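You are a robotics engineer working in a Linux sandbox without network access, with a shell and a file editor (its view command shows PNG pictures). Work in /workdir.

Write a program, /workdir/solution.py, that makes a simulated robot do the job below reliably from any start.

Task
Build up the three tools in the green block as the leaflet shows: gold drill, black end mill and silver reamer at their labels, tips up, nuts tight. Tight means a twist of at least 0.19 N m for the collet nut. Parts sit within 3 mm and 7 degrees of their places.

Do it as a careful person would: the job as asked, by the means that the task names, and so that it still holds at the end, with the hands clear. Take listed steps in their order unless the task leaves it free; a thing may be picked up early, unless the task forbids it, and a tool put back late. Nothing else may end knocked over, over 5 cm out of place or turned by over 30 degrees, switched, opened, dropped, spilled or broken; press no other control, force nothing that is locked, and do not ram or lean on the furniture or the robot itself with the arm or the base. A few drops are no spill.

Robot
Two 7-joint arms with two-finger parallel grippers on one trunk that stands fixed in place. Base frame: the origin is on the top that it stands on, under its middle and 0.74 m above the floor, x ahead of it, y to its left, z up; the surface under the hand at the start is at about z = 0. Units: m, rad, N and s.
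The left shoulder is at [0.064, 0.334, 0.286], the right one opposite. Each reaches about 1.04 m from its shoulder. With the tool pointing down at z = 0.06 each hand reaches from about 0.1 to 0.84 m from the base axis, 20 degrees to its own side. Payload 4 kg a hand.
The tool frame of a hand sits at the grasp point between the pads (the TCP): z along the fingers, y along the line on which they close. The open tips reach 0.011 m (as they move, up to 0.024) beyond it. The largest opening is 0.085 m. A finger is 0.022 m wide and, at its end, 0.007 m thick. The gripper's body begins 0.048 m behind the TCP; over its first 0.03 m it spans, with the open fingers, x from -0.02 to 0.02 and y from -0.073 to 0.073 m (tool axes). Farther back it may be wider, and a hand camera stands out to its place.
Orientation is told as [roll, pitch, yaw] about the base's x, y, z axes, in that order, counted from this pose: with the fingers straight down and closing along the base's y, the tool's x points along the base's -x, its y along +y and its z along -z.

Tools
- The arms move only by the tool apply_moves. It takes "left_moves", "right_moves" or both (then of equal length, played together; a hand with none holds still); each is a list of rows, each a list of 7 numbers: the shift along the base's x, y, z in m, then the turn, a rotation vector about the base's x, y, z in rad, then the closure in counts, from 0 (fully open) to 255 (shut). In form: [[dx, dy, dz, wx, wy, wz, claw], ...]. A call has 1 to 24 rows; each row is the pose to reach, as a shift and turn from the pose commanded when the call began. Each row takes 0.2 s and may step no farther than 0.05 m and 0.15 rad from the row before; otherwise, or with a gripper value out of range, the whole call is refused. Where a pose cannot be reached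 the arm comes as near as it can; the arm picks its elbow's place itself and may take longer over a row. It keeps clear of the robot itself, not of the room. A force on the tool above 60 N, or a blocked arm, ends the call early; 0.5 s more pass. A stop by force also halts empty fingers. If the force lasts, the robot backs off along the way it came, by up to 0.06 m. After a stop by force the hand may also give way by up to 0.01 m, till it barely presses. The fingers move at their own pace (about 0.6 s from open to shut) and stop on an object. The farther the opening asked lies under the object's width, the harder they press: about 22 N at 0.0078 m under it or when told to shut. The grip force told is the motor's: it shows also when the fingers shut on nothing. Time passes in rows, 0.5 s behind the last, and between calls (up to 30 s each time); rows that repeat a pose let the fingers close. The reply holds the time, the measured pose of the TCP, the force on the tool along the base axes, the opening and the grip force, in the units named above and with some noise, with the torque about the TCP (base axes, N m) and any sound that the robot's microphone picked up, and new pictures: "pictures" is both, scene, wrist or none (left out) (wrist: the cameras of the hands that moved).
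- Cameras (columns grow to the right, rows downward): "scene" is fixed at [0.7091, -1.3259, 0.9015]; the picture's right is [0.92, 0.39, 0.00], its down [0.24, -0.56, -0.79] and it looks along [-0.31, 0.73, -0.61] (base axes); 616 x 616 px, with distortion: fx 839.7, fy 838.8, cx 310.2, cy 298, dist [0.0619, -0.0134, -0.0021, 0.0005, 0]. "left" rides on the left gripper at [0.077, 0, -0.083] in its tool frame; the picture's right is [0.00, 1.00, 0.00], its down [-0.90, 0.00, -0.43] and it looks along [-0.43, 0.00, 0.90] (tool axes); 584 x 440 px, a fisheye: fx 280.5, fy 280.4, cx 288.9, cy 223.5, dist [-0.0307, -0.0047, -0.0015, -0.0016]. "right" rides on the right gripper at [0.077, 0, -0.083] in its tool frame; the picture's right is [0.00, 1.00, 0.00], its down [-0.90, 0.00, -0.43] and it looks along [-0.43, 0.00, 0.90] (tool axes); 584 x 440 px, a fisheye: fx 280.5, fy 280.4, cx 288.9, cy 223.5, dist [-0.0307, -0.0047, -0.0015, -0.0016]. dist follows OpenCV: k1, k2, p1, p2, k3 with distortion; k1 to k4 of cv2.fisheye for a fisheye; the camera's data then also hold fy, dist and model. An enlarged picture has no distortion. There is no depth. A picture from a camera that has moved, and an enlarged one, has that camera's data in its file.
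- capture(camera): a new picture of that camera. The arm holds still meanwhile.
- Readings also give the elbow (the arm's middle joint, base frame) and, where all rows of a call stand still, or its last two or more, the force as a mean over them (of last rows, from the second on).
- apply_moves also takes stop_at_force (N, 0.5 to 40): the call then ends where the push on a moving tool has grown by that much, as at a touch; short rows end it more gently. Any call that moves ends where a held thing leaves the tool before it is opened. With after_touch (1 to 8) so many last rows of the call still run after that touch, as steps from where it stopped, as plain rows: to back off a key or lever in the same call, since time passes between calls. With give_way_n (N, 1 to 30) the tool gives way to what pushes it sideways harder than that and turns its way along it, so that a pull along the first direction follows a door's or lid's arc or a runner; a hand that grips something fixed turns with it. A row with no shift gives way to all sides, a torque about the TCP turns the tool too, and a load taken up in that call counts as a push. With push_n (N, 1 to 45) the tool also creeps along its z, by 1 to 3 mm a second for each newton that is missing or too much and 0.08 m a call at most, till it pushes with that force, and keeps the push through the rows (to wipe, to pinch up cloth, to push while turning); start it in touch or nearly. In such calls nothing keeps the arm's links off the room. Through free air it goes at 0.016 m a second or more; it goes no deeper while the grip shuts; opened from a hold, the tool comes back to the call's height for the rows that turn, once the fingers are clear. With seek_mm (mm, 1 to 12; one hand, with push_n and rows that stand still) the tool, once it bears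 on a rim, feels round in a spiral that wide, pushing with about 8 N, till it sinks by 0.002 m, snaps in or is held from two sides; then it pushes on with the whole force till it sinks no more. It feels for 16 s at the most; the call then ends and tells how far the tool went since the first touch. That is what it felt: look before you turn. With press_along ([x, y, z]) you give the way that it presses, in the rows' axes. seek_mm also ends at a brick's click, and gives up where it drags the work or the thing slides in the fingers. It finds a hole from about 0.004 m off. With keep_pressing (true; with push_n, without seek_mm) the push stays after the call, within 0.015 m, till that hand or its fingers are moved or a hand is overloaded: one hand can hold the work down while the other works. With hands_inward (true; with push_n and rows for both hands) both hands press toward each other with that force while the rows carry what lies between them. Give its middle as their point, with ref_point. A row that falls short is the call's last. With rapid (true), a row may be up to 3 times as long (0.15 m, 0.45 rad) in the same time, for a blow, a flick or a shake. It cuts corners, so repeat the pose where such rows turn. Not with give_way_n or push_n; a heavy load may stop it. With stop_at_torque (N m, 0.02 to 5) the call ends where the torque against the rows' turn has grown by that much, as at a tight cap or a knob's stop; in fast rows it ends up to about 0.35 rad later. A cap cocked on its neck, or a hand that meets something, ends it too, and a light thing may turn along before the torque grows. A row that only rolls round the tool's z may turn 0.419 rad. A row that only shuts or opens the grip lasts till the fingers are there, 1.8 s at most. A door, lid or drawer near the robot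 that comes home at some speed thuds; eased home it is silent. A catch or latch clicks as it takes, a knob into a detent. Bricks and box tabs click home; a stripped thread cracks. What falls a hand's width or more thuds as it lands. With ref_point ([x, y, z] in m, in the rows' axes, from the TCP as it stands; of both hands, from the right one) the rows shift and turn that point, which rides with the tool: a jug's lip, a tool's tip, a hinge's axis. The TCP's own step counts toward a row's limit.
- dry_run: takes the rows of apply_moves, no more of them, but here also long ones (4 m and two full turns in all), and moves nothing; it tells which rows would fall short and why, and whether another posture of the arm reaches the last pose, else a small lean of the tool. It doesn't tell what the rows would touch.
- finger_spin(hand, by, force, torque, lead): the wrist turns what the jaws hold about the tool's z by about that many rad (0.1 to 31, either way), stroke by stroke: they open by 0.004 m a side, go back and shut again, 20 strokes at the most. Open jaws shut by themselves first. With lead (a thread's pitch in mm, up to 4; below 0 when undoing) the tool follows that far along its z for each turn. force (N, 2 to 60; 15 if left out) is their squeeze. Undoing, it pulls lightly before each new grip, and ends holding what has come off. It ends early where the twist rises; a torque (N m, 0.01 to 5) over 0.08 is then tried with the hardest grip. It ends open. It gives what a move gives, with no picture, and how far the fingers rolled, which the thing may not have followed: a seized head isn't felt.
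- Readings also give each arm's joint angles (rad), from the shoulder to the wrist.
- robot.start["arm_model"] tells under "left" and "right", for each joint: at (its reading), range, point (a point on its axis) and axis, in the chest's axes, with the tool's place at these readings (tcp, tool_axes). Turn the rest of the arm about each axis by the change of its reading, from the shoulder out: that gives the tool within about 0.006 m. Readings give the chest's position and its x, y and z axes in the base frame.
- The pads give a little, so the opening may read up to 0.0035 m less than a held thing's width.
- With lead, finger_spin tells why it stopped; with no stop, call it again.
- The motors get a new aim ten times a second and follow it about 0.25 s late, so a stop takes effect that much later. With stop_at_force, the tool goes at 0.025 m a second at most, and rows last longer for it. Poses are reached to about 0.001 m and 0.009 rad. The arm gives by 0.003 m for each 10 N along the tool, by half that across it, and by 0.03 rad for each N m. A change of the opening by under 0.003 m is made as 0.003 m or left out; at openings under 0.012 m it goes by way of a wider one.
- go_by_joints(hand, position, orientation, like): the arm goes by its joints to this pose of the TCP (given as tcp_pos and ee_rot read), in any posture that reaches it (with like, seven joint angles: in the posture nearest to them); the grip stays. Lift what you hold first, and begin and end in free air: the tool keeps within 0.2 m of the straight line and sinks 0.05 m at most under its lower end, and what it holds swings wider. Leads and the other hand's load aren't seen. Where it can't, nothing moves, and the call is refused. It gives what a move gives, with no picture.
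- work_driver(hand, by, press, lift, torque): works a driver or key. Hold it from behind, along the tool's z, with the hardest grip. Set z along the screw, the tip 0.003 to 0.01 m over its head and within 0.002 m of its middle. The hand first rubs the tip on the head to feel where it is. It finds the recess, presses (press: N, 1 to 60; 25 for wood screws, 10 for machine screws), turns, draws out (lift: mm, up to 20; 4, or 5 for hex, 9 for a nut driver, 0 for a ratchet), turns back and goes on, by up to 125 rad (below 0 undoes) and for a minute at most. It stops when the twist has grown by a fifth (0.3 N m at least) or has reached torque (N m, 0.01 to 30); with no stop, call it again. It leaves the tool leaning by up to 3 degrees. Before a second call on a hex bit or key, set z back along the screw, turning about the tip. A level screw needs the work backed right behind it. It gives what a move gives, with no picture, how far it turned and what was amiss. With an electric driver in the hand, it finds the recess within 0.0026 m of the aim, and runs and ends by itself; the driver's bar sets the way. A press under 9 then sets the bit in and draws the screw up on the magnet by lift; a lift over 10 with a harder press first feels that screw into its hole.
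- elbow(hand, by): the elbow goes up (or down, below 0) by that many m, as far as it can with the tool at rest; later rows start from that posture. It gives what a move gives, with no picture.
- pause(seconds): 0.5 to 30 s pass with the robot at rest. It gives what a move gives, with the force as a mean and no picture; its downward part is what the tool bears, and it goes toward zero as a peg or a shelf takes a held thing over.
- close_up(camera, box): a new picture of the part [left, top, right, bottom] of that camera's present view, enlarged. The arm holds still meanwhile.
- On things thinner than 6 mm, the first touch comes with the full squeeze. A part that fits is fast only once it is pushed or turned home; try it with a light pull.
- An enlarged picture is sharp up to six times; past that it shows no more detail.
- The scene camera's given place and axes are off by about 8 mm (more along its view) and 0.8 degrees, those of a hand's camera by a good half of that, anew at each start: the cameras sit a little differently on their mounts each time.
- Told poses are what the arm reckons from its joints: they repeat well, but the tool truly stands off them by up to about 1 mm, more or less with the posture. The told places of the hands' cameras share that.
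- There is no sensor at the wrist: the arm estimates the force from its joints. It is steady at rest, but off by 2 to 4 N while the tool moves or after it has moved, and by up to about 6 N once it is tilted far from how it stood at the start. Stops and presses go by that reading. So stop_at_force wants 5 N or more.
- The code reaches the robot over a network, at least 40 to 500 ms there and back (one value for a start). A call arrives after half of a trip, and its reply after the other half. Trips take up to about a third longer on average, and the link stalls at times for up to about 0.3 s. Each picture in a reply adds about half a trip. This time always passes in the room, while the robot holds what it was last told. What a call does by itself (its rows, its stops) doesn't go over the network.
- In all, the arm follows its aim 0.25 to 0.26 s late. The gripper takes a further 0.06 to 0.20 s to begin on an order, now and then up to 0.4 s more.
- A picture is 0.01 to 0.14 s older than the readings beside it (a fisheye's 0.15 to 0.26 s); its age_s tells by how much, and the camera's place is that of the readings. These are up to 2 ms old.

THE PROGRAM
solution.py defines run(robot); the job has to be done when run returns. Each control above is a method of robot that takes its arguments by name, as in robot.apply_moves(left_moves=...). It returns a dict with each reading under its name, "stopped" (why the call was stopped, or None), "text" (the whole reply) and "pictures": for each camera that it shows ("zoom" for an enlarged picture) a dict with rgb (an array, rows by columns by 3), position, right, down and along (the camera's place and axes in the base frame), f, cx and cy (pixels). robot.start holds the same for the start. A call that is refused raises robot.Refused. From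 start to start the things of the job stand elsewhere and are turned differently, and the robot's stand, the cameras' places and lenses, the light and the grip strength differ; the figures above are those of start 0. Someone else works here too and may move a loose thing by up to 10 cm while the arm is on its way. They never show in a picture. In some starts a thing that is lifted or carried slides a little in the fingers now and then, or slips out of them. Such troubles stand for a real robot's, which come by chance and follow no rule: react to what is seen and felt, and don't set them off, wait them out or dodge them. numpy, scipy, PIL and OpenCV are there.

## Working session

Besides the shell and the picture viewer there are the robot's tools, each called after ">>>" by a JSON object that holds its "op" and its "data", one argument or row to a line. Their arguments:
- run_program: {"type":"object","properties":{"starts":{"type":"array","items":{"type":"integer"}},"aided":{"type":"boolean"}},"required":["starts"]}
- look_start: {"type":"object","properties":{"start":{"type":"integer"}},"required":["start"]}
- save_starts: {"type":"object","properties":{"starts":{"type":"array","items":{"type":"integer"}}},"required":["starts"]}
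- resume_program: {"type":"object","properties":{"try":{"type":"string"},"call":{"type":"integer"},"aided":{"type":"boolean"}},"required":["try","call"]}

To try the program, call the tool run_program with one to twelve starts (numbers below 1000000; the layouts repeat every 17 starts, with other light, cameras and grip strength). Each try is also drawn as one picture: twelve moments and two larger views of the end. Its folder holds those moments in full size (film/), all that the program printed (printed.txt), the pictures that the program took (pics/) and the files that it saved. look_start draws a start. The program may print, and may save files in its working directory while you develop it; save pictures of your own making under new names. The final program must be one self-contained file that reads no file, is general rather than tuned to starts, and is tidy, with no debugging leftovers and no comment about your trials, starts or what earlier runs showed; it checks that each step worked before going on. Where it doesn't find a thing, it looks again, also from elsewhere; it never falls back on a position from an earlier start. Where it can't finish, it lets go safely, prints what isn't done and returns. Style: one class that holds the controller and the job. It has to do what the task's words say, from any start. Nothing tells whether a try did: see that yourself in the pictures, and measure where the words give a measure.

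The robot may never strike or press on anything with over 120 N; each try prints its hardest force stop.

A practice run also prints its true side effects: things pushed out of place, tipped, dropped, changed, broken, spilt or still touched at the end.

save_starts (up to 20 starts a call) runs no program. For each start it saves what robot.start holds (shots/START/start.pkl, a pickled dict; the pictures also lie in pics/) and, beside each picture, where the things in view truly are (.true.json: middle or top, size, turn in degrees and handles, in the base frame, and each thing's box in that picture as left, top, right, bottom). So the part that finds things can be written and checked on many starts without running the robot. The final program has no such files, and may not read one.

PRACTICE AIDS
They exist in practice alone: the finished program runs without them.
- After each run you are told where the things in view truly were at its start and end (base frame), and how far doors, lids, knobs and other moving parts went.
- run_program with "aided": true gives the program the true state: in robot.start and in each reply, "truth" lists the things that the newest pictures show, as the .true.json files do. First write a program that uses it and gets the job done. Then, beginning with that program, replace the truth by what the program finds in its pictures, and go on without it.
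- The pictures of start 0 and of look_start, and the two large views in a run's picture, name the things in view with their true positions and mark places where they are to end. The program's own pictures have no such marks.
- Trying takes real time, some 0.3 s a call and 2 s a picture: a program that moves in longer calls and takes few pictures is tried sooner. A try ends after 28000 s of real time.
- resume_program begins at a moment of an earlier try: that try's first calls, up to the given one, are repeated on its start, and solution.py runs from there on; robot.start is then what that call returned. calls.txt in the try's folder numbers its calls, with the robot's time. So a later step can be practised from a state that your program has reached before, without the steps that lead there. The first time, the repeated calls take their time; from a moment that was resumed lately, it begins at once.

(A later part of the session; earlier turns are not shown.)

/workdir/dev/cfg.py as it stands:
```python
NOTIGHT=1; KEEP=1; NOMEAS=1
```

```bash
cd /workdir/dev; cat parts/d_find.py; cat parts/z_dev.py
```

```text
# ---------------------------------------------------------------- parts

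def length_of(kind):
    return KINDS[kind].profile[-1][0]


def width_of(kind):
    """The width between the pads that hold it."""
    return 2 * np.interp(KINDS[kind].grip, *np.transpose(KINDS[kind].profile))


def make_part(kind, foot, axis=UP, hidden=0.0):
    """A round thing; hidden is the length of it that stands in a hole, slot the direction of a chuck's slots."""
    return SimpleNamespace(kind=kind, foot=np.array(foot, float), axis=np.array(axis, float), hidden=hidden,
                           slot=frame_along(axis)[:, 0], score=0.0, view=None)


def moved(part, turn, shift):
    part = copy(part)
    part.foot, part.axis, part.slot = turn @ part.foot + shift, turn @ part.axis, turn @ part.slot
    return part


def middle_of(part):
    return part.foot + part.axis * length_of(part.kind) / 2


def grip_of(part):
    return part.foot + part.axis * KINDS[part.kind].grip


def is_lying(part):
    return bool(abs(part.axis[2]) < 0.9)


def shape_of(part):
    """Distance functions of the cylinders that a part is made of."""
    profile = KINDS[part.kind].profile
    return [cylinder(part.foot + low * part.axis, part.foot + high * part.axis, max(lower, upper))
            for (low, lower), (high, upper) in zip(profile, profile[1:]) if high > low]


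def spheres_of(part):
    """Rows of [x, y, z, radius] that cover a part's surface."""
    ring = about_z(np.radians(np.arange(0, 360, 60)))[:, :, 0] @ frame_along(part.axis).T
    points = [part.foot + height * part.axis + (radius - 0.003) * ring for height, radius in KINDS[part.kind].profile]
    points = np.vstack([*points, np.linspace(part.foot, grip_of(part), 5)])
    return np.c_[points, np.full(len(points), 0.005)]


def best_views(scores, count):
    """The mean over the best few views, so that a view that is blocked does no harm."""
    return np.sort(scores, axis=0)[-count:].mean(0)


def refine(part, views, shift, turn=(), blurs=(0.003, 0.001), weight=0.0):
    """Fits a part to the views. The rows of shift (m) and of turn (rad, about its middle) tell which ways,
    and about how far, it may be off; weight holds it back where the pictures tell little."""
    shift, turn = np.reshape(shift, (-1, 3)), np.reshape(turn, (-1, 3))
    middle, half = middle_of(part), length_of(part.kind) / 2

    def placed(offsets):
        axes = Rotation.from_rotvec(offsets[:, len(shift):] @ turn).apply(part.axis)
        return middle + offsets[:, :len(shift)] @ shift - half * axes, axes

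    def match(offsets, blur):
        scores = [outline_match(part.kind, *placed(offsets), view, blur, part.hidden) for view in views]
        return best_views(scores, 3) - weight * np.log1p(offsets ** 2).sum(1)

    offset = np.zeros(len(shift) + len(turn))
    for step, blur in enumerate(blurs):
        offset = offset + maximise(lambda more: match(offset + more, blur), np.full(len(offset), 0.3 ** step),
                                   2 + len(offset), 40 * len(offset))
    feet, axes = placed(offset[None])
    fitted = copy(part)
    fitted.foot, fitted.axis, fitted.slot = feet[0], axes[0], frame_along(axes[0], part.slot)[:, 0]
    fitted.score = match(offset[None], blurs[-1])[0] + weight * np.log1p(offset ** 2).sum()
    return fitted


def scan(kind, rest, spots, views, keep):
    """The best few separate places, over the spots, for a thing that rests in this way."""
    tilt, height = rest
    hidden = 0.0 if tilt else round(max(length_of(kind) / 2 - height, 0), 3)
    turns = np.radians(np.arange(0, 360, 15)) if tilt else [0.0]
    axes = np.repeat(about_z(turns) @ [np.sin(tilt), 0, np.cos(tilt)], len(spots), 0)
    middles = np.tile(spots, (len(turns), 1)) + height * UP
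    feet = middles - axes * length_of(kind) / 2
    scores = np.zeros((len(views), len(feet)), np.float32)
    for row, view in zip(scores, views):
        shown = np.flatnonzero(read_pixels(view.seen, project(view, middles)) > 0)
        for first in range(0, len(shown), 4000):
            chunk = shown[first:first + 4000]
            row[chunk] = outline_match(kind, feet[chunk], axes[chunk], view, 0.004, hidden, 24)
    scores, found = best_views(scores, 3), []
    while len(found) < keep and scores.max(initial=0) > 0.05:
        best = scores.argmax()
        part = make_part(kind, feet[best], axes[best], hidden)
        found.append(refine(part, views, 0.002 * np.eye(3)[:2], [0.1 * UP] * bool(tilt), (0.002,)))
        scores[(np.linalg.norm(middles - middles[best], axis=1) < 0.012) & (axes @ axes[best] > 0)] = 0
    return found


def settle(part, views):
    """Fits a part closely to the views, leaving it as it rests."""
    return refine(part, views, 0.001 * np.eye(3)[:2], [0.03 * UP] * is_lying(part), (0.002, 0.001))


def fit_in_hand(part, view, axes):
    """Where a held part really is: it may have slid between the pads, or swung about the line that joins them."""
    x, z, swing = grid(np.arange(-4, 5) * 0.002, np.arange(-4, 11) * 0.002, np.radians(np.arange(-100, 101, 5))).T
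    turns = Rotation.from_rotvec(np.outer(swing, axes[:, 1]))
    feet = grip_of(part) + np.c_[x, 0 * x, z] @ axes.T + turns.apply(part.foot - grip_of(part))
    doubt = 0.02 * np.log1p(np.c_[x / 0.002, z / 0.002, swing / 0.05] ** 2).sum(1)
    scores = outline_match(part.kind, feet, turns.apply(part.axis), view, 0.005, 0.0, 32) - doubt
    fits = []
    for index in {scores.argmax(), doubt.argmin()}:
        turn = turns[index].as_matrix()
        guess = moved(part, turn, feet[index] - turn @ part.foot)
        fit = refine(guess, [view], axes.T * [[0.001], [0.0005], [0.0007]], axes.T[:2] * 0.01, weight=0.015)
        fits.append((fit.score - doubt[index] / 2, index, fit))
    return max(fits)[-1]


def colour_of(cutter):
    """How much a cutter looks like the gold drill, the black end mill and the silver reamer."""
    view = cutter.view
    across = unit(np.cross(cutter.axis, view.eye - cutter.foot))
    heights, sides = grid(np.linspace(0.022, 0.068, 24), [-1, 1]).T
    points = cutter.foot + np.outer(heights, cutter.axis)
    body, beside = (np.median(read_pixels(view.rgb, project(view, points + np.outer(sides * out, across))), 0) + 5
                    for out in (0.002, 0.012))
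    return {"drill": 2 * np.log(body[0] / body[2]), "mill": np.log(beside.sum() / body.sum()), "reamer": 0.0}


def find_slots(chuck, views):
    """The direction in which the two slots of a chuck's flange lie: their edges show, and its rims break off."""
    notch = np.array([(0.0213, -0.00875), (0.0163, -0.00875), (0.0163, 0.00875), (0.0213, 0.00875)])
    edges = [([*a, z], [*b, z]) for a, b in zip(notch, notch[1:]) for z in (0.048, 0.064)]
    edges += [([*corner, 0.048], [*corner, 0.064]) for corner in notch[::3]]
    gaps = [([0.0228, -0.007, z], [0.0228, 0.007, z]) for z in (0.048, 0.053, 0.059, 0.064)]
    turns, frame = about_z(np.radians(np.arange(360))), frame_along(chuck.axis)
    points = np.linspace(*np.transpose(edges + gaps, (1, 0, 2)), 10)[:, None] @ turns.transpose(0, 2, 1)
    placed, score = chuck.foot + points @ frame.T, 0
    for view in views:
        match = edge_match(view, placed[:-1], placed[1:], 0.002)
        match *= in_sight("chuck", points[1:], unit(view.eye - middle_of(chuck)) @ frame)
        score = score + match.mean(0) @ np.r_[np.ones(len(edges)), -np.ones(len(gaps))]
    return frame @ turns[score.reshape(2, 180).sum(0).argmax(), :, 0]


# ================================================================ DEV ONLY
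import pickle, time, resource, glob, os
np.set_printoptions(precision=4, suppress=True, linewidth=200)
CFG = {}
exec(open('/workdir/dev/cfg.py').read(), CFG)
NAME = {'collet chuck': 'chuck', 'collet': 'collet', 'collet nut': 'nut', 'twist drill': 'drill', 'end mill': 'mill', 'reamer': 'reamer'}
LOG = open('log.txt', 'w')
_print = print
class Spy:
    def __init__(s, robot): s.r = robot; s.start = robot.start; s.Refused = robot.Refused; s.n = 0; s.t = robot.start.get('time', 0); s.truth = []; s.t0 = time.time(); s.np = 0
    def __getattr__(s, name):
        def f(**k):
            s.n += 1
            try: r = getattr(s.r, name)(**k)
            except s.Refused as e: log('REFUSED', name, e); raise
            s.t = r.get('time', s.t)
            if r.get('pictures'): s.truth = r.get('truth') or []; s.np += 1
            if name == 'dry_run':
                if 'every row' not in r['text']: log('  dry:', r['text'][:400].replace('\n', '|'))
            elif name not in ('capture', 'close_up'):
                odd = [l for l in r['text'].split('\n') if not l.startswith(('time', 'left_', 'right_', 'chest', 'left joints allow', 'right joints allow'))]
                h = 'left' if 'left_moves' in k or k.get('hand') == 'left' else 'right'
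                o = {a: b for a, b in k.items() if not a.endswith('moves') and a not in ('hand', 'position', 'orientation', 'like')}
                if 'like' in k: o = f"off {1e3 * np.linalg.norm(np.subtract(k['position'], r[h + '_tcp_pos'])):.1f} dq {np.abs(np.subtract(k['like'], r[h + '_joint angles'])).max():.2f}"
                log('   ', name[:5], len(k.get(h + '_moves', [])), o or '', np.array(r[h + '_tcp_pos']), np.array(r[h + '_ee_rot']), 'F', np.array(r[h + '_ft_force']), 'Tz', r[h + '_torque'][2], 'w', r[h + '_gripper_width'], r[h + '_gripper_force'], 'q', np.round(r[h + '_joint angles'], 2), '|'.join(odd)[:400])
            return r
        return f
def log(*a):
    _print(f'[{SPY.n} {SPY.t:.0f}s {time.time() - SPY.t0:.0f}r]', *a, file=LOG, flush=True)
def print(*a):
    log('PRINT', *a); _print(f'[{SPY.n} {SPY.t:.0f}s]', *a)
def err(p):
    T = [t for t in SPY.truth if t['name'] in NAME and (NAME[t['name']] == p.kind or p.kind in LABELS and NAME[t['name']] in LABELS)]
    s = f'{p.kind} mid {middle_of(p)} tilt {np.degrees(np.arccos(np.clip(p.axis[2], -1, 1))):.1f} score {p.score:.2f}'
    if T:
        t = min(T, key=lambda t: np.linalg.norm(middle_of(p) - t['centre']))
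        s += f" ERR {np.round(1e3 * (middle_of(p) - t['centre']), 1)} true tilt {t['tilt']}"
        if p.kind == 'chuck' and t['tilt'] < 20: s += f" slot err {np.degrees(wrap(np.arctan2(p.slot[1], p.slot[0]) - np.radians(t['yaw']), np.pi)):.0f}"
    return s
def shot(v, parts, tag):
    im = v.rgb.copy()
    for p in parts:
        sight = unit(v.eye - p.foot - p.axis * length_of(p.kind) * .7); st = int(round(np.degrees(np.arccos(sight @ p.axis)) / 4))
        X = contours(p.kind, p.hidden, 64)[st][0] @ frame_along(p.axis, sight).T + p.foot
        for k, u in enumerate(project(v, X)): cv2.circle(im, (int(u[0] * 16), int(u[1] * 16)), 20, (255, 0, 0) if k < 64 else (0, 255, 255), -1, cv2.LINE_AA, 4)
    cv2.putText(im, f'{SPY.n} {tag} ' + ' '.join(f'{p.score:.2f}' for p in parts[:1]), (5, 30), 0, 1, (255, 255, 0), 2)
    Image.fromarray(im).save(f'o_{SPY.n:04d}_{tag}.jpg', quality=85)
_settle = settle
def settle(p, views):
    r = _settle(p, views); LAST.append(r); return r
LAST = []
class Dev(ToolBuilder):
    def close_up(J, *a):
        J.view = super().close_up(*a); return J.view
    def view_of(J, P):
        v = super().view_of(P)
        if CFG.get('KEEP'):
            pickle.dump(dict(P, rgb=cv2.imencode('.png', P['rgb'])[1], pose=J.pose(), width=J.reading('gripper_width'), mount=J.mount, truth=SPY.truth, held=J.held and {k: x for k, x in vars(J.held).items() if k != 'view'}), open(f'v_{SPY.n:04d}.pkl', 'wb'))
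        return v
    def set_fixtures(J, *a):
        J.places = a; log('fixtures', J.block, J.mount, a); super().set_fixtures(*a)
    def read_labels(J):
        r = super().read_labels(); log('labels', [(s.x, s.cutter) for s in J.sockets], len(r)); return r
    def inspect(J, kinds, point, reach):
        n, c = len(J.loose), SPY.n; LAST.clear(); super().inspect(kinds, point, reach)
        if SPY.n > c:
            best = sorted(LAST, key=lambda p: -p.score)
            log('inspect', kinds[:2], point, '->', err(J.loose[-1]) if len(J.loose) > n else 'NOTHING', [(p.kind, round(float(p.score), 2)) for p in best[:3]])
            shot(J.view, J.loose[n:] or best[:1], 'insp' if len(J.loose) > n else 'none')
    def take_stock(J):
        super().take_stock(); log('stock', [(p.kind, p.foot.round(3)) for p in J.loose], 'MB', resource.getrusage(0).ru_maxrss // 1024)
    def take(J, part, socket=None):
        log('take', err(part), 'socket', socket and socket.x); J.was_lying = is_lying(part)
        try: r = super().take(part, socket)
        finally:
            if LAST: log('seen', err(LAST[-1]))
        if r: log('taken', J.taken_from, 'held', J.held.foot, J.held.axis)
        if r and CFG.get('NOMEAS') and not J.was_lying: J.measure_held()
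        return r
    def follow(J, path, **o):
        if o.get('stop_at_force') == 9 and LAST and not getattr(J, 'tightening', 0): log('hover', err(LAST[-1])); shot(J.view, LAST[-1:], 'hover')
        return super().follow(path, **o)
    def measure_held(J):
        old = J.held; f, a = old.foot, old.axis; v, ok = super().measure_held(); R = tool_axes(J.pose()); p = moved(J.held, R, J.pose()[:3])
        log('held', err(p), 'dfoot', (1e3 * (J.held.foot - f)).round(1), 'daxis', (J.held.axis - a).round(3), ok); shot(v, [p], 'held')
        log('dead', err(moved(old, R, J.pose()[:3])))
        if CFG.get('NOMEAS') and not J.was_lying: J.held = old; return v, True
        return v, ok
    def sighting(J, name, socket, heights):
        p = super().sighting(name, socket, heights); log('sight', err(p), 'foot', p.foot[2].round(4), 'axis off', (1e3 * (J.axis_of(socket) - on_bench(J.block, [socket.x, 0, 0]))).round(1)); shot(J.view, [p], 'sight'); return p
    def persist(J, step, *a):
        if step.__name__ == 'install' and J.sockets[[s.x for s in J.sockets].index(a[1].x)].stack[("chuck", "collet", "cutter", "nut").index('cutter' if a[0] in LABELS else a[0]):]: return
        if step.__name__ == 'tighten' and (CFG.get('NOTIGHT') or a[0].tight): return
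        if step.__name__ == 'take_stock' and J.stock_known: return
        if J.stock_known:
            for p in J.known_parts(): p.view = p.view if p.kind == 'chuck' else None
            strip = lambda p: p and {k: (None if k == 'view' else x) for k, x in vars(p).items()}
            pickle.dump(dict(block=J.block, mount=J.mount, places=J.places, hand=J.hand, told=J.camera.told, cam={k: x for k, x in vars(J.camera).items() if k in ('focal', 'centre', 'fisheye')}, opening=J.opening, readings={k: x for k, x in J.readings.items() if k != 'pictures'},
                             loose=[strip(p) for p in J.loose], sockets=[dict(vars(s), stack=[strip(p) for p in s.stack]) for s in J.sockets]), open(f'state_{SPY.n:04d}.pkl', 'wb'))
        log('=====', step.__name__, [getattr(x, 'x', x) for x in a]); J.tightening = step.__name__ == 'tighten'
        return super().persist(step, *a)
    def choose_hand(J):
        if not CFG.get('STATE'): super().choose_hand(); return log('hand', J.hand, J.block)
        S = pickle.load(open(CFG['STATE'], 'rb')); SPY.n = int(CFG['STATE'][-8:-4])
        J.readings = {**S['readings'], **J.readings}; J.block, J.mount, J.hand, J.opening = S['block'], S['mount'], S['hand'], S['opening']; J.shoulder = SHOULDERS[J.hand]
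        J.camera = SimpleNamespace(told=S['told'], seen=np.ones((440, 584)), **S['cam']); set_mount(J.camera, J.mount); J.set_fixtures(*S['places'])
        J.loose = [SimpleNamespace(**p) for p in S['loose']]; J.sockets = [SimpleNamespace(**dict(s, stack=[SimpleNamespace(**p) for p in s['stack']])) for s in S['sockets']]; J.stock_known = True
        if 'HOOK' in CFG: CFG['HOOK'](J, globals())
def run(robot):
    global SPY
    SPY = Spy(robot)
    try: Dev(SPY).run()
    except Exception:
        import traceback; log(traceback.format_exc()); print('CRASH', traceback.format_exc()[-300:])
    print('real', round(time.time() - SPY.t0), 'pics', SPY.np, 'MB', resource.getrusage(0).ru_maxrss // 1024)
```

```bash
cd /workdir/dev; sed -n 1,370p parts/e_job.py
```

```text
class ToolBuilder:
    """Drives the arm that is nearer to the block, and builds the three tools with it.
    A step that does not work raises RuntimeError; the robot then backs off, looks again and repeats it."""

    def __init__(self, robot):
        self.robot, self.readings = robot, dict(robot.start)
        self.hand = self.shoulder = self.camera = self.block = None
        self.opening = FULL_OPENING
        self.mount = np.zeros(6)
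        self.fixtures, self.tops = [], []
        self.sockets = [SimpleNamespace(x=step * SOCKET_PITCH, cutter=None, stack=[], tight=False)
                        for step in (0, -1, 1)]
        self.loose, self.stock_known = [], False
        self.held = self.taken_from = self.unseated = None

    # ------------------------------------------------------------ moving

    def call(self, control, **arguments):
        """Makes a move; tells whether it was stopped on the way."""
        self.readings.update(getattr(self.robot, control)(**arguments))
        if self.held and self.reading("gripper_width") < width_of(self.held.kind) - 0.005:
            kind, self.held, self.stock_known = self.held.kind, None, False
            raise RuntimeError(f"the {kind} has slipped out of the fingers")
        return bool(self.readings["stopped"])

    def reading(self, name, hand=None):
        return np.array(self.readings[f"{hand or self.hand}_{name}"])

    def pose(self):
        return np.r_[self.reading("tcp_pos"), self.reading("ee_rot")]

    def rows(self, path):
        pose = self.pose()
        turns = Rotation.from_matrix(tool_axes(path) @ tool_axes(pose).T).as_rotvec()
        claw = round(float(np.clip((FULL_OPENING - self.opening) / METRES_PER_COUNT, 0, 255)))
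        return {f"{self.hand}_moves": [[*row, claw] for row in np.c_[path[:, :3] - pose[:3], turns].tolist()]}

    def joints(self):
        return joints_of(self.shoulder, self.pose())

    def follow(self, path, **options):
        """Moves along the poses; tells whether the move was stopped on the way."""
        return any(self.call("apply_moves", **self.rows(path[first:first + 24]), **options)
                   for first in range(0, len(path), 24))

    def line_to(self, goal, step=0.03):
        """The poses along a straight line from here."""
        pose = self.pose()
        change = np.r_[goal[:3] - pose[:3], wrap(goal[3:] - pose[3:])]
        count = int(max(np.linalg.norm(change[:3]) / step, np.abs(change[3:]).sum() / 0.14)) + 1
        return np.linspace(pose, pose + change, count + 1)[1:]

    def move(self, path):
        """Goes along the poses through free air and comes to rest."""
        if self.follow(np.vstack([path, path[-1], path[-1]])) or np.linalg.norm(self.pose()[:3] - path[-1, :3]) > 0.005:
            raise RuntimeError("the arm did not get where it should")

    def lower(self, goal):
        """Goes down to the goal, the last of the way slowly; tells whether it touched something."""
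        pose = self.pose()
        slow = min(0.032, (pose[2] - goal[2]) * 2 / 3)
        heights = np.r_[np.linspace(pose[2] - goal[2], slow, 9)[1:], np.linspace(slow, 0, 17)[1:]]
        return self.follow(raised(goal, heights), stop_at_force=7)

    def grip(self, opening):
        if opening != self.opening:
            self.opening = opening
            self.follow(np.tile(self.pose(), (2, 1)))

    def spheres(self):
        """The hand as it is now, with what it holds."""
        if self.held:
            return np.vstack([hand_spheres(width_of(self.held.kind)), spheres_of(self.held)])
        return hand_spheres(self.opening)

    def known_parts(self):
        stacked = [part for socket in self.sockets for part in socket.stack]
        return self.loose + stacked + [self.unseated] * bool(self.unseated)

    def obstacles(self, ignore=()):
        return self.fixtures + [piece for part in self.known_parts() if not any(part is other for other in ignore)
                                for piece in shape_of(part)]

    def clearance(self, poses, spheres, ignore=(), floor=0.0):
        """How far the spheres keep from everything at each pose; below 0 also where the arm can't take the pose."""
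        joints = joints_of(self.shoulder, poses)
        room, points = room_of(joints), sphere_centres(spheres, poses)
        upper_arm = (poses_of(self.shoulder, joints)[1] - self.shoulder)[:, None]
        share = np.clip(((points - self.shoulder) * upper_arm).sum(-1) / UPPER_ARM ** 2, 0, 1)[..., None]
        gaps = np.minimum(np.linalg.norm(points - self.shoulder - share * upper_arm, axis=-1) - 0.058,
                          points[..., 2] - floor)
        for distance in self.obstacles(ignore):
            gaps = np.minimum(gaps, distance(points))
        return np.minimum((gaps - spheres[:, 3]).min(-1), np.where(room < 0, room, 1))

    def clearance_above(self, poses, rises, spheres, ignore):
        """The least clearance on the way straight up from each pose."""
        gaps = np.ones(len(poses))
        for share in (0, 1, 0.5, 0.25, 0.75, 0.1):
            free = gaps > 0
            if free.any():
                gaps[free] = np.minimum(gaps[free], self.clearance(raised(poses, share * rises)[free], spheres, ignore))
        return gaps

    def route(self, goal):
        """The joint angles at the corners of a free way to the goal; none if there is no way.
        If there is no direct one, straight legs branch out from both ends until they meet."""
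        spheres, random, floor = self.spheres(), np.random.default_rng(0), TRAVEL_HEIGHT - 0.015
        poses = np.array([self.pose(), goal])
        ends, margins = joints_of(self.shoulder, poses), self.clearance(poses, spheres, floor=floor) - 0.002

        def advance(start, end):
            line = np.linspace(start, end, int(np.linalg.norm((end - start) * JOINT_SWEEPS) / 0.012) + 2)
            path = poses_of(self.shoulder, line)[0]
            needed = (margins + 0.1 * np.linalg.norm(path[:, None, :3] - poses[:, :3], axis=-1)).min(1)
            blocked = self.clearance(path, spheres, floor=floor) < np.minimum(needed, 0.012)
            return line[int(0.7 * blocked.argmax())] if blocked.any() else end

        trees, target = [[[end]] for end in ends], ends[1]
        for attempt, spread in enumerate(np.geomspace(0.03, 0.15, 200)):
            for tree in trees[::(-1) ** attempt]:
                chain = min(tree, key=lambda chain: np.linalg.norm((chain[-1] - target) * JOINT_SWEEPS))
                target = advance(chain[-1], target)
                tree.append([*chain, target])
            if trees[0][-1][-1] is trees[1][-1][-1]:
                corners = trees[0][-1] + trees[1][-1][-2::-1]
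                for first, corner in enumerate(corners):
                    del corners[first + 1:next((last for last in range(len(corners) - 1, first + 1, -1)
                                                if advance(corner, corners[last]) is corners[last]), 0)]
                return corners
            target = ends[0] + random.uniform(-0.2, 1.2, 6).clip(0, 1) * (ends[1] - ends[0])
            target = np.clip(target + spread * random.normal([0, -0.7, 0, 0, 0, 0]) / JOINT_SWEEPS, *JOINT_RANGES)
        return []

    def travel(self, goal, onward=()):
        """Goes to the goal by the joints, so that the arm keeps the posture that the plans count on.
        Tells whether it got there and can go on through the further poses."""
        corners, mirror = self.route(goal), np.resize([1 if self.hand == "left" else -1, 1], 7)
        for start, end in zip(corners, corners[1:]):
            for joints in np.linspace(start, end, int(np.abs(end - start)[:5].max()) + 2)[1:]:
                pose, like = poses_of(self.shoulder, joints)[0].tolist(), (np.insert(joints, 2, 0) * mirror).tolist()
                try:
                    stopped = self.call("go_by_joints", hand=self.hand, position=pose[:3], orientation=pose[3:], like=like)
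                except self.robot.Refused:
                    return False
                if stopped:
                    raise RuntimeError("the arm met something on its way")
        return bool(corners) and (not onward or "every row" in self.robot.dry_run(**self.rows(np.array(onward)))["text"])

    def back_off(self):
        """Lifts the hand clear of the work; an empty hand first opens a little."""
        if not self.held:
            self.grip(min(max(self.opening, self.reading("gripper_width") + PLAY / 2), FULL_OPENING))
        pose = self.pose()
        heights = np.arange(0, 0.175 - lowest(self.spheres(), pose), 0.01)
        if len(heights):
            gaps = self.clearance(raised(pose, heights), self.spheres(), floor=TRAVEL_HEIGHT - 0.015)
            self.follow(self.line_to(raised(pose, heights[np.argmax(np.minimum(gaps, 0.012))])))

    # ------------------------------------------------------------ seeing

    def view_of(self, picture):
        spheres = hand_spheres(self.reading("gripper_width"))
        return make_view(picture, self.mount, np.c_[sphere_centres(spheres, self.pose()), spheres[:, 3]])

    def pixel_of(self, point):
        """Where a point shows in the hand camera now, and how far it is from it."""
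        local = (point - self.pose()[:3]) @ tool_axes(self.pose())
        return project(self.camera, local), np.linalg.norm(local - self.camera.eye)

    def close_up(self, point, radius):
        pixel, distance = self.pixel_of(point)
        half = np.clip(radius / distance * self.camera.focal[0], 49, 200)
        corner = np.clip(pixel - half, 0, np.array(self.camera.seen.shape[::-1]) - 2 * half)
        reply = self.robot.close_up(camera=self.hand, box=[int(edge) for edge in [*corner, *corner + 2 * half]])
        return self.view_of(reply["pictures"]["zoom"])

    def go_to_view(self, point, distances, cost_of, floor=TRAVEL_HEIGHT):
        """Brings the camera to a clear view of the point. cost_of rates the directions to it and the wrist's turns."""
        choices = grid(distances, np.radians(np.arange(-20, 51, 10)), np.radians(np.arange(0, 360, 15)))
        poses = poses_holding(CAMERA_PLACE + choices[:, :1] * CLEAR_SIGHT, point, choices * [0, 1, 1])
        sights, joints = -tool_axes(poses) @ CLEAR_SIGHT, joints_of(self.shoulder, poses)
        room, twists = room_of(joints), joints[:, 5]
        rays = point + np.linspace(0.03, 0.18, 11)[:, None, None] * sights
        hidden = np.min([distance(rays).min(0) for distance in self.obstacles()], axis=0)
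        costs = cost_of(sights, twists) + 4 * choices[:, 0] - 50 * np.minimum(hidden, 0.02) - 5 * np.minimum(room, 0.04)
        order = np.flatnonzero(room > 0)[np.argsort(costs[room > 0])]
        free = (pose for first in range(0, len(order), 60) for batch in [poses[order[first:first + 60]]]
                for pose in batch[self.clearance(batch, self.spheres(), floor=floor - 0.01) > 0.01])
        return any(self.travel(pose) for pose in islice(free, 0, 15, 3))

    def look_at(self, point, radius, side=None, earlier=()):
        """A close-up of the point: from this side or else from nearby, and from elsewhere than the earlier views.
        None if the camera can't be brought there."""
        twist = self.joints()[5]

        def cost_of(sights, twists):
            askew = np.abs(np.arccos(sights[:, 2]) - 0.4) if side is None else np.linalg.norm(sights - side, axis=1)
            repeated = sum(np.maximum(0.4 - np.linalg.norm(sights - unit(view.eye - point), axis=1), 0) for view in earlier)
            return 2 * askew + 5 * repeated + 0.15 * np.abs(twists - twist)

        return self.close_up(point, radius) if self.go_to_view(point, [0.18, 0.22, 0.26, 0.31], cost_of) else None

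    def choose_hand(self):
        """Finds the block roughly, if need be by turning the hand cameras about, and takes the arm next to it."""
        pictures = list(self.robot.start["pictures"].values())
        for turn in (1.0, -2.0, 1.0, None):
            self.block = find_block([make_view(picture) for picture in pictures], 0.25)
            if self.block is not None or turn is None:
                break
            rows = [[0, 0, 0, 0, 0, turn * step / 8, 0] for step in range(1, 9)]
            self.call("apply_moves", left_moves=rows, right_moves=rows, pictures="both")
            pictures = list(self.readings["pictures"].values())
        if self.block is None:
            raise RuntimeError("the green block is not in sight")
        self.hand = "left" if self.block[1] > 0 else "right"
        self.shoulder = SHOULDERS[self.hand]
        self.camera = make_view(self.robot.capture(camera=self.hand)["pictures"][self.hand])
        (eye, axes), pose = self.camera.told, self.pose()
        self.camera.told = (eye - pose[:3]) @ tool_axes(pose), axes @ tool_axes(pose)
        set_mount(self.camera, self.mount)
        self.fixtures = self.robot_shapes() + [slope(np.r_[on_bench(self.block, [0, 0.13, 0])[:2], self.block[2]], 0.9)]

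    def robot_shapes(self):
        """The post, the base of this arm, and the other arm, which stays where it is."""
        other = "left" if self.hand == "right" else "right"
        tcp, elbow = self.reading("tcp_pos", other), self.reading("elbow", other)
        wrist = tcp - WRIST_TO_TCP * tool_axes(np.r_[tcp, self.reading("ee_rot", other)])[:, 2]
        return [cylinder(0 * UP, 0.085 * UP, 0.054), box([-0.022, 0, 0.088], np.eye(3), [0.196, 0.066, 0.04]),
                cylinder(0.1 * UP, [-0.14, 0, 0.78], 0.026),
                cylinder(self.shoulder * [1, 1, 0], self.shoulder + 0.05 * UP, 0.052),
                cylinder(*(tcp + np.outer([-0.07, 1.15], wrist - tcp)), 0.1), cylinder(wrist, elbow, 0.07)]

    def survey(self, shift):
        """Wide views from all over the bench, and close-ups of the sockets while the camera is not yet calibrated."""
        side = np.sign(about_z(self.block[2])[:2, 0] @ (self.block - self.shoulder)[:2])
        wide, close = [], []
        self.grip(FULL_OPENING)
        for x, y, turn in STATIONS:
            point = on_bench(self.block, [side * x + shift[0], y + shift[1], 0])
            if self.go_to_view(point, [0.35, 0.39, 0.43], lambda sights, twists: (
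                    3 * np.arccos(sights[:, 2].clip(-1, 1)) + np.abs(twists + side * np.radians(turn))), 0.16):
                wide.append(self.view_of(self.robot.capture(camera=self.hand)["pictures"][self.hand]))
                for socket in [] if self.mount.any() else sockets_of(self.block):
                    pixel, distance = self.pixel_of(socket)
                    if distance < 0.38 and np.linalg.norm(pixel - self.camera.centre + [0, 40]) < 150:
                        close.append(self.close_up(socket, 0.06))
        if len(wide) < 3:
            raise RuntimeError("the bench can't be surveyed")
        return wide, close

    def map_fixtures(self, views):
        """Finds the two blue stands and the leaflet."""
        def guesses(xs, ys, yaws):
            places = grid(xs, ys, np.radians(yaws))
            return on_bench(self.block, places) + self.block[2] * UP

        blue, places = [colour_lead(view, 2) for view in views], []
        for length, width, height in (PARTS_STAND, CHUCK_STAND):
            spots = guesses(np.arange(-0.6, 0.65, 0.02), np.arange(-0.3, 0.3, 0.02), [0])
            spots = spots[np.argsort(-agreement(views, blue, spots * [1, 1, 0] + height * UP))[:160]]
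            fits = [fit_panel(views, blue, height * UP, [length / 2, 0, 0], [0, width / 2, 0],
                              np.vstack([spots + np.radians(first + turn) * UP for turn in range(0, 60, 15)]))
                    for first in (0, 60, 120)]
            places.append(max(fits, key=lambda fit: fit[1])[0])
        face = np.array(LEAFLET) * [0, 0.5, 0.5]
        leaflet, _ = fit_panel(views, [paleness(view) for view in views], face, [LEAFLET[0] / 2, 0, 0], face,
                               guesses(np.arange(-0.3, 0.3, 0.03), np.arange(0.08, 0.35, 0.02), np.arange(-20, 21, 8)))
        self.set_fixtures(*places, leaflet)

    def set_fixtures(self, parts_stand, chuck_stand, leaflet):
        wall = np.r_[(leaflet + about_z(self.block[2]) @ [0, 0.35, 0])[:2], self.block[2]]
        keys = (2 * SOCKET_PITCH + 0.06, 0.016, BLOCK[2] + KEY_HEIGHT)
        self.tops = [(self.block, PLATE), (parts_stand, PARTS_STAND)]
        slabs = self.tops + [(self.block, BLOCK), (self.block, keys), (chuck_stand, CHUCK_STAND), (wall, (3, 0.2, 2))]
        self.fixtures = self.robot_shapes() + [slab(*each) for each in slabs] + [slope(leaflet, LEAFLET[0] + 0.02)]

    def read_labels(self):
        """Tells each socket which cutter belongs into it; returns the close-ups."""
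        side = about_z(self.block[2]) @ [0, -0.6, 0.8]
        scores, views = np.zeros((3, 3)), [[], [], []]
        for index in [1, 0, 2] * 3:
            if scores[index].max() < 0.45 and not (views[index] and (scores.max(1) > 0.45).sum() > 1):
                x = self.sockets[index].x
                if view := self.look_at(on_bench(self.block, [x, -0.03, 0.055]), 0.06, side, views[index]):
                    views[index].append(view)
                    scores[index] = np.maximum(scores[index], read_label(view, self.block, x))
        if (scores.max(1) > 0.4).sum() < 2:
            raise RuntimeError("the labels can't be read")
        for socket, column in zip(self.sockets, best_pairing(scores)):
            socket.cutter = list(LABELS)[column]
        return sum(views, [])

    def spots_round(self, centre, length, width):
        """Points on the bench, the block's plate or the parts' stand where there is room for a part."""
        spots = grid(np.arange(-length / 2, length / 2, 0.003), np.arange(-width / 2, width / 2, 0.003), [0])
        spots = on_bench(np.r_[centre[:2], self.block[2]], spots)
        for place, size in self.tops:
            spots[slab(place, size)(spots + 0.001 * UP) < 0, 2] = size[2]
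        for distance in self.obstacles():
            spots = spots[distance(spots + 0.012 * UP) > 0.006]
        return spots

    def missing(self):
        """The kinds of the parts whose place is not known, one entry for each part."""
        kinds = ["chuck"] * 3 + ["nut"] * 3 + list(LABELS) + ["collet"] * 3
        for part in self.known_parts():
            kinds.remove(part.kind if part.kind in kinds else next(kind for kind in kinds if kind in LABELS))
        return kinds

    def leads(self, views):
        """Places that are worth a close look, as (kinds, point, reach): outlines of standing parts, then any clutter."""
        busy, weak = [clutter(view) for view in views], []
        for kind in dict.fromkeys("drill" if kind in LABELS else kind for kind in self.missing()):
            rest, spots = KINDS[kind].rests[0], self.spots_round(self.block, 1.25, 0.6)
            spots = spots[spots[:, 2] == PARTS_STAND[2]] if kind in LABELS else spots
            spots = spots[np.argsort(-agreement(views, busy, spots + rest[1] * UP))[:15000]]
            for part in sorted(scan(kind, rest, spots, views, 8), key=lambda part: -part.score):
                if part.score > 0.3:
                    yield [kind], middle_of(part), 0.012
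                else:
                    weak.append(part)
        weak.sort(key=lambda part: -part.score)
        spots = self.spots_round(self.block, 1.15, 0.54) + 0.015 * UP
        thickness = carving(views, busy, spots) - 10 * np.maximum(0.012 - np.min(
            [distance(spots) for distance in self.obstacles()], axis=0), 0)
        for index in range(8):
            spot = spots[thickness.argmax()]
            thickness[np.linalg.norm(spots - spot, axis=1) < 0.035] = 0
            yield list(KINDS), spot, 0.036
            yield from [([part.kind], middle_of(part), 0.012) for part in weak[index:index + 1]]

    def inspect(self, kinds, point, reach):
        """Takes a close look for a part of these kinds near the point, and notes it down if it is there."""
        wanted = {"drill" if kind in LABELS else kind for kind in self.missing()}.intersection(kinds)
        if not wanted or min(distance(point) for distance in self.obstacles()) < 0.003:
            return
        views, spots = [], self.spots_round(point, 2 * reach, 2 * reach)
        while len(views) < 2 and (view := self.look_at(point, 0.05 + reach, earlier=views)):
            views.append(view)
            fits = [settle(part, [view]) for kind in sorted(wanted) for rest in KINDS[kind].rests
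                    for part in scan(kind, rest, spots, [view], 3)]
            part = max(fits, key=lambda part: part.score, default=None)
            if part and part.score > (0.48 if part.kind in LABELS else 0.36):
                part.view = view
                if part.kind == "chuck":
                    part.slot = find_slots(part, [view])
                view.edges.clear()
                self.loose.append(part)
                return
            if not part or part.score < 0.2 and reach > 0.02:
                return

    def take_stock(self):
        """Finds the fixtures and all parts that are not yet in the block, each time from somewhat other places."""
        self.loose = []
        for shift in ((0, 0), (0.06, -0.06), (-0.06, 0.05)):
            wide, close = self.survey(shift)
            if not self.mount.any():
                rough = find_block(wide, 0.55)
                self.block, self.mount = calibrate(wide + close, self.block if rough is None else rough, self.mount)
                set_mount(self.camera, self.mount)
            self.map_fixtures(wide)
            if not self.sockets[0].cutter:
                self.block, self.mount = calibrate(wide + close + self.read_labels(), self.block, self.mount)
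            del close
            for lead in self.leads(wide):
                self.inspect(*lead)
```

```bash
cd /workdir/dev; sed -n 371,723p parts/e_job.py
```

```text
                if not self.missing():
                    self.name_cutters()
                    self.stock_known = True
                    return
        raise RuntimeError("can't find: " + ", ".join(self.missing()))

    def name_cutters(self):
        cutters = [part for part in self.loose if part.kind in LABELS]
        placed = [part.kind for part in self.known_parts()[len(self.loose):]]
        kinds = [kind for kind in LABELS if kind not in placed]
        if cutters:
            scores = np.array([[colour_of(cutter)[kind] for kind in kinds] for cutter in cutters])
            for cutter, column in zip(cutters, best_pairing(scores)):
                cutter.kind = kinds[column]

    # ------------------------------------------------------------ taking and placing

    def axis_of(self, socket):
        """Where the socket's axis meets the bench: by the last part that was put in."""
        return socket.stack[-1].foot * [1, 1, 0] if socket.stack else on_bench(self.block, [socket.x, 0, 0])

    def placings(self, held, socket, headings):
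        """For each heading: the pose in which to let go of the held part, the pose above that to come by,
        and the clearance between the two."""
        kind, width = KINDS[held.kind], width_of(held.kind)
        lean = [np.arctan2(held.axis[1], -held.axis[2]), np.arcsin(held.axis[0])]
        seated = poses_holding(held.foot, self.axis_of(socket) + kind.seat * UP,
                               np.c_[np.tile(lean, (len(headings), 1)), headings])
        spheres = np.unique(np.vstack([hand_spheres(width), hand_spheres(width + PLAY)]), axis=0)
        drop = max(kind.rim + 0.001 - lowest(spheres, seated[0]), 0)
        top = max([TRAVEL_HEIGHT] + [part.foot[2] + length_of(part.kind) for part in socket.stack])
        rise = top + 0.012 - kind.seat
        gaps = self.clearance_above(raised(seated, drop), rise - drop, spheres, [*socket.stack, self.unseated])
        return raised(seated, drop), raised(seated, rise), gaps - (drop > 0.018)

    def grasps(self, part, socket=None):
        """Yields (cost, pose of the grasp, pose above it), the best first; with a socket, only such as let the part
        be placed there. The pads lie along the part; the hand may lean over it and come from any side."""
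        kind, spheres = KINDS[part.kind], hand_spheres(width_of(part.kind) + PLAY)
        choices = grid(kind.depths, HEADINGS - np.pi, HEADINGS)
        frame = frame_along(part.axis, UP if is_lying(part) else part.slot)
        turns = frame @ Rotation.from_euler("yz", choices[:, 1:]).as_matrix()
        depth, lean, _ = choices.T
        overlap = depth * np.abs(np.sin(lean)) + 0.011 * np.abs(np.cos(lean))
        usable = (turns[:, 2, 2] > np.cos(MOST_LEAN)) & (overlap > 0.003) & ((np.abs(lean) < MOST_LEAN) | (not socket))
        (depth, lean, side), turns = choices[usable].T, turns[usable]
        if not usable.any():
            return
        points = np.outer(tip_reach(width_of(part.kind)) - depth, UP)
        poses = poses_holding(points, grip_of(part), Rotation.from_matrix(turns).as_euler("xyz"))
        joints = joints_of(self.shoulder, poses)
        room = room_of(joints)
        costs = np.maximum(np.abs(lean) * bool(socket), np.arccos(turns[:, 2, 2].clip(-1, 1)))
        costs += 30 * (kind.depths[0] - depth) - 5 * np.minimum(room, 0.04)
        costs += 0.02 * np.abs(joints[:, 5] - self.joints()[5])
        order = np.flatnonzero(room > 0)[np.argsort(costs[room > 0])]
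        askew = np.rint((side - np.arctan2(*(part.slot @ frame)[1::-1])) / HEADINGS[1]).astype(int)
        rises = max(TRAVEL_HEIGHT, spheres_of(part)[:, 2].max() + 0.012) - lowest(spheres, poses)

        @lru_cache(maxsize=None)
        def free_headings(reach, lean):
            axis = np.array([np.sin(lean), 0, -np.cos(lean)])
            held = make_part(part.kind, reach * UP - kind.grip * axis, axis)
            return self.placings(held, socket, self.block[2] + HEADINGS)[2] > 0.004

        for first in range(0, len(order), 110):
            batch, found = order[first:first + 110], []
            lifts = np.maximum(rises[batch], self.carrying_height(part) - grip_of(part)[2])
            gaps = self.clearance_above(poses[batch], lifts, spheres, [part])
            for index, gap in zip(batch[gaps > 0.001], gaps[gaps > 0.001]):
                free = free_headings(points[index, 2], lean[index]) if socket else np.ones(len(HEADINGS))
                keyed = part.kind != "chuck" or free[askew[index] % 18::18].any()
                if free.any():
                    cost = costs[index] - 25 * min(gap, 0.012) + 0.5 * (not keyed)
                    found.append((cost, poses[index], raised(poses[index], rises[index])))
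            yield from sorted(found, key=lambda grasp: grasp[0])

    def carrying_height(self, part):
        """How high the grip must be for the part to clear the bench's things, even if it swings."""
        return TRAVEL_HEIGHT + 0.012 + KINDS[part.kind].grip

    def take(self, part, socket=None):
        """Comes over the part, makes sure of where it is now, grips it and lifts it; tells whether it was in reach."""
        self.grip(width_of(part.kind) + PLAY)
        for _ in range(3):
            grasp = next((grasp for _, grasp, above in islice(self.grasps(part, socket), 0, 18, 3)
                          if self.travel(above, [grasp])), None)
            if grasp is None:
                return False
            view = self.close_up(middle_of(part), 0.035 + length_of(part.kind) / 3)
            turns = [0.06 * UP] * is_lying(part)
            seen = settle(refine(part, [view], 0.003 * np.eye(3)[:2], turns, (0.006, 0.003)), [view])
            if seen.score < 0.22:
                self.stock_known, self.unseated = False, None
                raise RuntimeError(f"the {part.kind} is no longer where it was")
            shift, turn = grip_of(seen) - grip_of(part), np.linalg.norm(seen.axis - part.axis)
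            if part.kind == "chuck":
                unmoved = part.view and np.linalg.norm(shift) < 0.004
                seen.slot = find_slots(seen, [view] + [part.view] * bool(unmoved))
            vars(part).update(vars(seen), view=None)
            if np.linalg.norm(shift) < 0.004 and turn < 0.1:
                break
        grasp = grasp + np.r_[shift, 0, 0, 0]
        self.move(self.line_to(raised(grasp, self.pose()[2] - grasp[2])))
        if self.follow(self.line_to(grasp, 0.006), stop_at_force=9):
            raise RuntimeError(f"the fingers touched something on their way to the {part.kind}")
        self.grip(0)
        if abs(self.reading("gripper_width") - width_of(part.kind)) > 0.004:
            self.grip(width_of(part.kind) + PLAY)
            raise RuntimeError(f"the fingers did not get hold of the {part.kind}")
        pose, axes = self.pose(), tool_axes(self.pose())
        self.held, self.taken_from = moved(part, axes.T, -pose[:3] @ axes), pose
        self.held.foot[1], self.held.hidden = 0.0, 0.0
        self.held.axis = unit(self.held.axis * [1, 0, 1])
        self.loose, self.unseated = [other for other in self.loose if other is not part], None
        self.move(self.line_to(raised(pose, max(self.carrying_height(part) - grip_of(part)[2], 0.04)), 0.015))
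        if is_lying(part):
            self.measure_held()
        return True

    def measure_held(self):
        """Looks at how the part lies in the hand; returns the close-up, and whether it lay much as thought."""
        pose, axes = self.pose(), tool_axes(self.pose())
        thought = moved(self.held, axes, pose[:3])
        view = self.close_up(thought.foot + 0.04 * (thought.kind == "chuck") * thought.axis, 0.075)
        seen = fit_in_hand(thought, view, axes)
        self.held = moved(seen, axes.T, -pose[:3] @ axes)
        return view, np.linalg.norm(seen.axis - thought.axis) < 0.06 and np.linalg.norm(seen.foot - thought.foot) < 0.008

    def set_down(self, socket):
        """Puts the held part down in the open, as upright as the hand can, and turned so that it is easy to take."""
        lean, choices = np.arctan2(self.held.axis[0], -self.held.axis[2]), []
        tilt, height = min((rest for rest in KINDS[self.held.kind].rests if rest[0] or self.held.kind not in LABELS),
                           key=lambda rest: rest[0] + 10 * max(abs(abs(lean) - rest[0]) - 0.9, 0))
        angles = grid([0], [lean - np.copysign(tilt, lean)], HEADINGS[::3])
        spots = self.spots_round(on_bench(self.block, [0, -0.03, 0]), 0.7, 0.28) + height * UP
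        spaces = np.min([distance(spots) for distance in self.obstacles()], axis=0)
        for _ in range(6):
            spot = spots[spaces.argmax()]
            spaces[np.linalg.norm(spots - spot, axis=1) < 0.06] = 0
            poses = poses_holding(middle_of(self.held), spot, angles)
            for pose in poses[self.clearance_above(raised(poses, 0.004), 0.15, self.spheres(), ()) > 0.001]:
                part = moved(self.held, tool_axes(pose), pose[:3])
                choices.append((next(self.grasps(part, socket), [9])[0], pose, part))
        for _, pose, part in sorted(choices, key=lambda choice: choice[0])[:8]:
            above = raised(pose, self.carrying_height(part) - grip_of(part)[2])
            if self.travel(above, [pose]):
                self.lower(raised(pose, 0.001))
                self.let_go(above)
                return self.loose.append(part)
        raise RuntimeError(f"there is no room to put the {self.held.kind} down")

    def let_go(self, above):
        opening, self.held = width_of(self.held.kind) + PLAY, None
        self.grip(opening)
        self.move(self.line_to(above, 0.015))

    def come_over(self, socket):
        """Brings the held part upright over the socket, a chuck with its slots over the keys if the arm can do that.
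        Tells whether it got there."""
        if -self.held.axis[2] < np.cos(MOST_LEAN + 0.1):
            return False
        slot = tool_axes(self.placings(self.held, socket, [0.0])[0][0]) @ self.held.slot
        poses, aboves, gaps = self.placings(self.held, socket, self.block[2] - np.arctan2(slot[1], slot[0]) + HEADINGS)
        joints = joints_of(self.shoulder, poses)
        costs = 0.1 * np.abs(joints[:, 5] - self.joints()[5])
        costs -= 25 * np.minimum(gaps, 0.02) + 10 * np.minimum(room_of(joints), 0.04)
        if self.held.kind == "chuck":
            askew = np.abs(wrap(HEADINGS, np.pi))
            costs += 2 * (askew > 0.01) + askew
        best = [index for index in np.argsort(costs) if gaps[index] > 0.002]
        return any(self.travel(aboves[index], [poses[index]]) for index in best[:6])

    def place(self, socket):
        """Measures the held part over the socket, lowers it in and lets go; tells whether the socket was in reach."""
        name, kind = self.held.kind, KINDS[self.held.kind]
        for _ in range(4):
            if not self.come_over(socket):
                return False
            view, as_thought = self.measure_held()
            if as_thought:
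                break
        if socket.stack and name != "nut":
            socket.stack[-1] = refine(socket.stack[-1], [view], 0.0007 * np.eye(3)[:2], weight=0.01)
        (release,), (above,), _ = self.placings(self.held, socket, self.pose()[5:])
        self.move(self.line_to(above))
        self.lower(raised(release, -0.002 * (self.foot_height(release) < kind.seat + 0.0005)))
        if self.pose()[2] > release[2] + 0.003 and name != "chuck":
            self.follow(np.tile(self.pose(), (2, 1)), push_n=8, seek_mm=4, press_along=[0, 0, -1])
        if self.pose()[2] > release[2] + 0.003 + (name == "chuck") * KEY_HEIGHT:
            raise RuntimeError(f"the {name} does not go in")
        self.let_go(above)
        return True

    def foot_height(self, pose):
        return pose[2] + tool_axes(pose)[2] @ self.held.foot

    def sighting(self, name, socket, heights):
        """The part on the socket's axis, with its foot at one of these heights, that a close-up shows best."""
        base = self.axis_of(socket)
        point = base + (KINDS[name].seat + 0.6 * length_of(name)) * UP
        view = self.close_up(point, 0.06)
        if unit(view.eye - point)[2] > np.cos(0.3):
            view = self.look_at(point, 0.06, earlier=[view]) or view
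        shifts = [0.0007 * unit(np.cross(UP, view.eye - base)), 0.0005 * UP]
        fits = [refine(make_part(name, base + z * UP, hidden=round(max(KINDS[name].rim - z, 0), 3)), [view], shifts,
                       blurs=(0.002,), weight=0.01) for z in heights]
        part = max(fits, key=lambda fit: fit.score)
        part.view = view
        return part

    def check_seat(self, name, socket):
        kind = KINDS[name]
        rises = [0] if name in LABELS else np.arange(0, max(kind.rim - kind.seat, 0.012), 0.002)
        part = self.sighting(name, socket, np.add(kind.seat, rises))
        if part.score < 0.2:
            self.stock_known = False
            raise RuntimeError(f"the {name} does not show in its place")
        if part.foot[2] > kind.seat + 0.004:
            part.slot = find_slots(part, [part.view]) if name == "chuck" else part.slot
            self.unseated = part
            raise RuntimeError(f"the {name} sits too high")
        part.foot[2] = kind.seat
        socket.stack.append(refine(part, [part.view], 0.0007 * np.eye(3)[:2], weight=0.01))
        socket.stack[-1].view = None

    def install(self, name, socket):
        """Puts a part of this kind into the socket; of several, the one that is easiest to take.
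        If it lies awkwardly, it is first put down anew; if it is hemmed in, its neighbour is."""
        if not self.held:
            if not self.stock_known:
                self.take_stock()
            parts = [self.unseated] if self.unseated else [part for part in self.loose if part.kind == name]
            part = min(parts, key=lambda part: next(self.grasps(part, socket), [np.inf])[0])
            near = [other for other in self.loose if np.linalg.norm(middle_of(other) - middle_of(part)) < 0.09]
            near.sort(key=lambda other: np.linalg.norm(other.foot - part.foot))
            if not self.take(part, socket) and not any(self.take(other) for other in near):
                raise RuntimeError(f"the {name} is out of reach")
        if self.held.kind != name or not self.place(socket):
            self.set_down(socket if self.held.kind == name else None)
            raise RuntimeError(f"the {name} could not be taken as it lay")
        self.check_seat(name, socket)

    # ------------------------------------------------------------ tightening

    def strokes(self, socket):
        """Yields runs of poses that turn the nut clockwise, the longest and most upright first. The nut lies as deep
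        between the pads as the cutter's tip allows, since they squeeze harder there."""
        cutter = socket.stack[2]
        middle = KINDS["nut"].seat - THREAD_LENGTH + length_of("nut") / 2
        tip = cutter.foot[2] + length_of(cutter.kind) - middle
        spheres, headings = hand_spheres(width_of("nut") + PLAY), -0.13 * np.arange(70)
        found = []
        for lean in np.radians([0, 10, -10, 20, -20, 30, -30]):
            point = max(tip * np.cos(lean) + 0.005 * abs(np.sin(lean)) + 0.0025 - PALM_DEPTH, 0.003) * UP
            poses = poses_holding(point, self.axis_of(socket) + middle * UP, grid([0], [lean], headings))
            gaps = self.clearance_above(poses, 0.08, spheres, socket.stack)
            gaps = np.minimum(gaps, room_of(joints_of(self.shoulder, poses)))
            for count in (21, 16, 11, 7):
                least = np.lib.stride_tricks.sliding_window_view(gaps, count).min(1)
                if least.max() > 0.002:
                    found.append((abs(lean) - 0.02 * count, poses[least.argmax():][:count]))
        return [stroke for _, stroke in sorted(found, key=lambda item: item[0])]

    def twist(self):
        return self.reading("torque")[2]

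    def strain(self, poses, **options):
        """Turns on in short moves; returns the mean reading of the twist over them."""
        readings = []
        for pose in poses:
            self.follow(np.array([pose]), **options)
            readings.append(self.twist())
        return np.mean(readings)

    def tighten(self, socket):
        """Screws the nut down stroke by stroke until the pads slip on it, then checks its twist and its height."""
        width = width_of("nut")
        self.grip(width + PLAY)
        stroke = next((stroke for stroke in self.strokes(socket)[:6]
                       if self.travel(raised(stroke[0], 0.085), list(stroke[::4]))), None)
        if stroke is None:
            raise RuntimeError("the hand can't get round the nut")
        stroke = raised(stroke, np.linspace(0.001, 0, len(stroke)))
        quick = stroke if stroke[0, 4] else stroke[::-3][::-1]
        if self.follow(self.line_to(quick[0], 0.006), stop_at_force=9):
            raise RuntimeError("the fingers touched something on their way to the nut")
        idle, turns, firm = [], 0.0, 0
        while firm < 2 and turns < THREAD_LENGTH / THREAD_PITCH + 1.5:
            self.grip(0)
            if abs(self.reading("gripper_width") - width) > 0.004:
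                raise RuntimeError("the fingers did not get hold of the nut")
            self.follow(quick[1:])
            turns += (quick[0, 5] - quick[-1, 5]) / (2 * np.pi)
            loaded = self.twist()
            self.grip(width + PLAY)
            self.follow(quick[-2::-1])
            idle.append(self.twist())
            firm = (firm + 1) * (loaded - np.mean(idle) > 0.12)
        self.grip(0)
        steps = np.linspace(quick[0], stroke[3], 9)[1:]
        twist = self.strain(steps) - np.mean(idle)
        self.grip(width + PLAY)
        self.move(self.line_to(raised(self.pose(), 0.06), 0.015))
        nut = self.sighting("nut", socket, KINDS["nut"].seat + np.arange(-0.008, 0.005, 0.002))
        if twist < TIGHT or nut.foot[2] > KINDS["nut"].seat - THREAD_LENGTH / 2:
            raise RuntimeError("the nut is not tight yet")
        socket.tight = True

    # ------------------------------------------------------------ the job

    def persist(self, step, *arguments):
        for attempts_left in reversed(range(8)):
            try:
                return step(*arguments)
            except (RuntimeError, self.robot.Refused) as trouble:
                if not attempts_left:
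                    raise
                print(f"Once more: {trouble}.")
                self.back_off()

    def build(self):
        self.choose_hand()
        self.persist(self.take_stock)
        for step in ("chuck", "collet", "cutter", "nut"):
            for socket in self.sockets:
                self.persist(self.install, socket.cutter if step == "cutter" else step, socket)
                if step == "nut":
                    self.persist(self.tighten, socket)

    def leave(self):
        """Sets down what is still held, where it was taken, and takes the hand clear."""
        if self.held and self.travel(raised(self.taken_from, self.carrying_height(self.held))):
            self.lower(self.taken_from)
            self.held = None
        self.back_off()
        self.follow(self.line_to(raised(self.pose(), 0.05)))

    def run(self):
        try:
            self.build()
            print("The three tools are built and their nuts are tight.")
        except (RuntimeError, self.robot.Refused) as trouble:
            print(f"Stopped: {trouble}.")
            for socket in self.sockets:
                left = ["chuck", "collet", "cutter", "nut", "tightening"][len(socket.stack) + socket.tight:]
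                print(f"Not done for the {socket.cutter or 'tool'}: {', '.join(left) or 'nothing'}.")
        if self.hand:
            self.leave()


def run(robot):
    ToolBuilder(robot).run()
```

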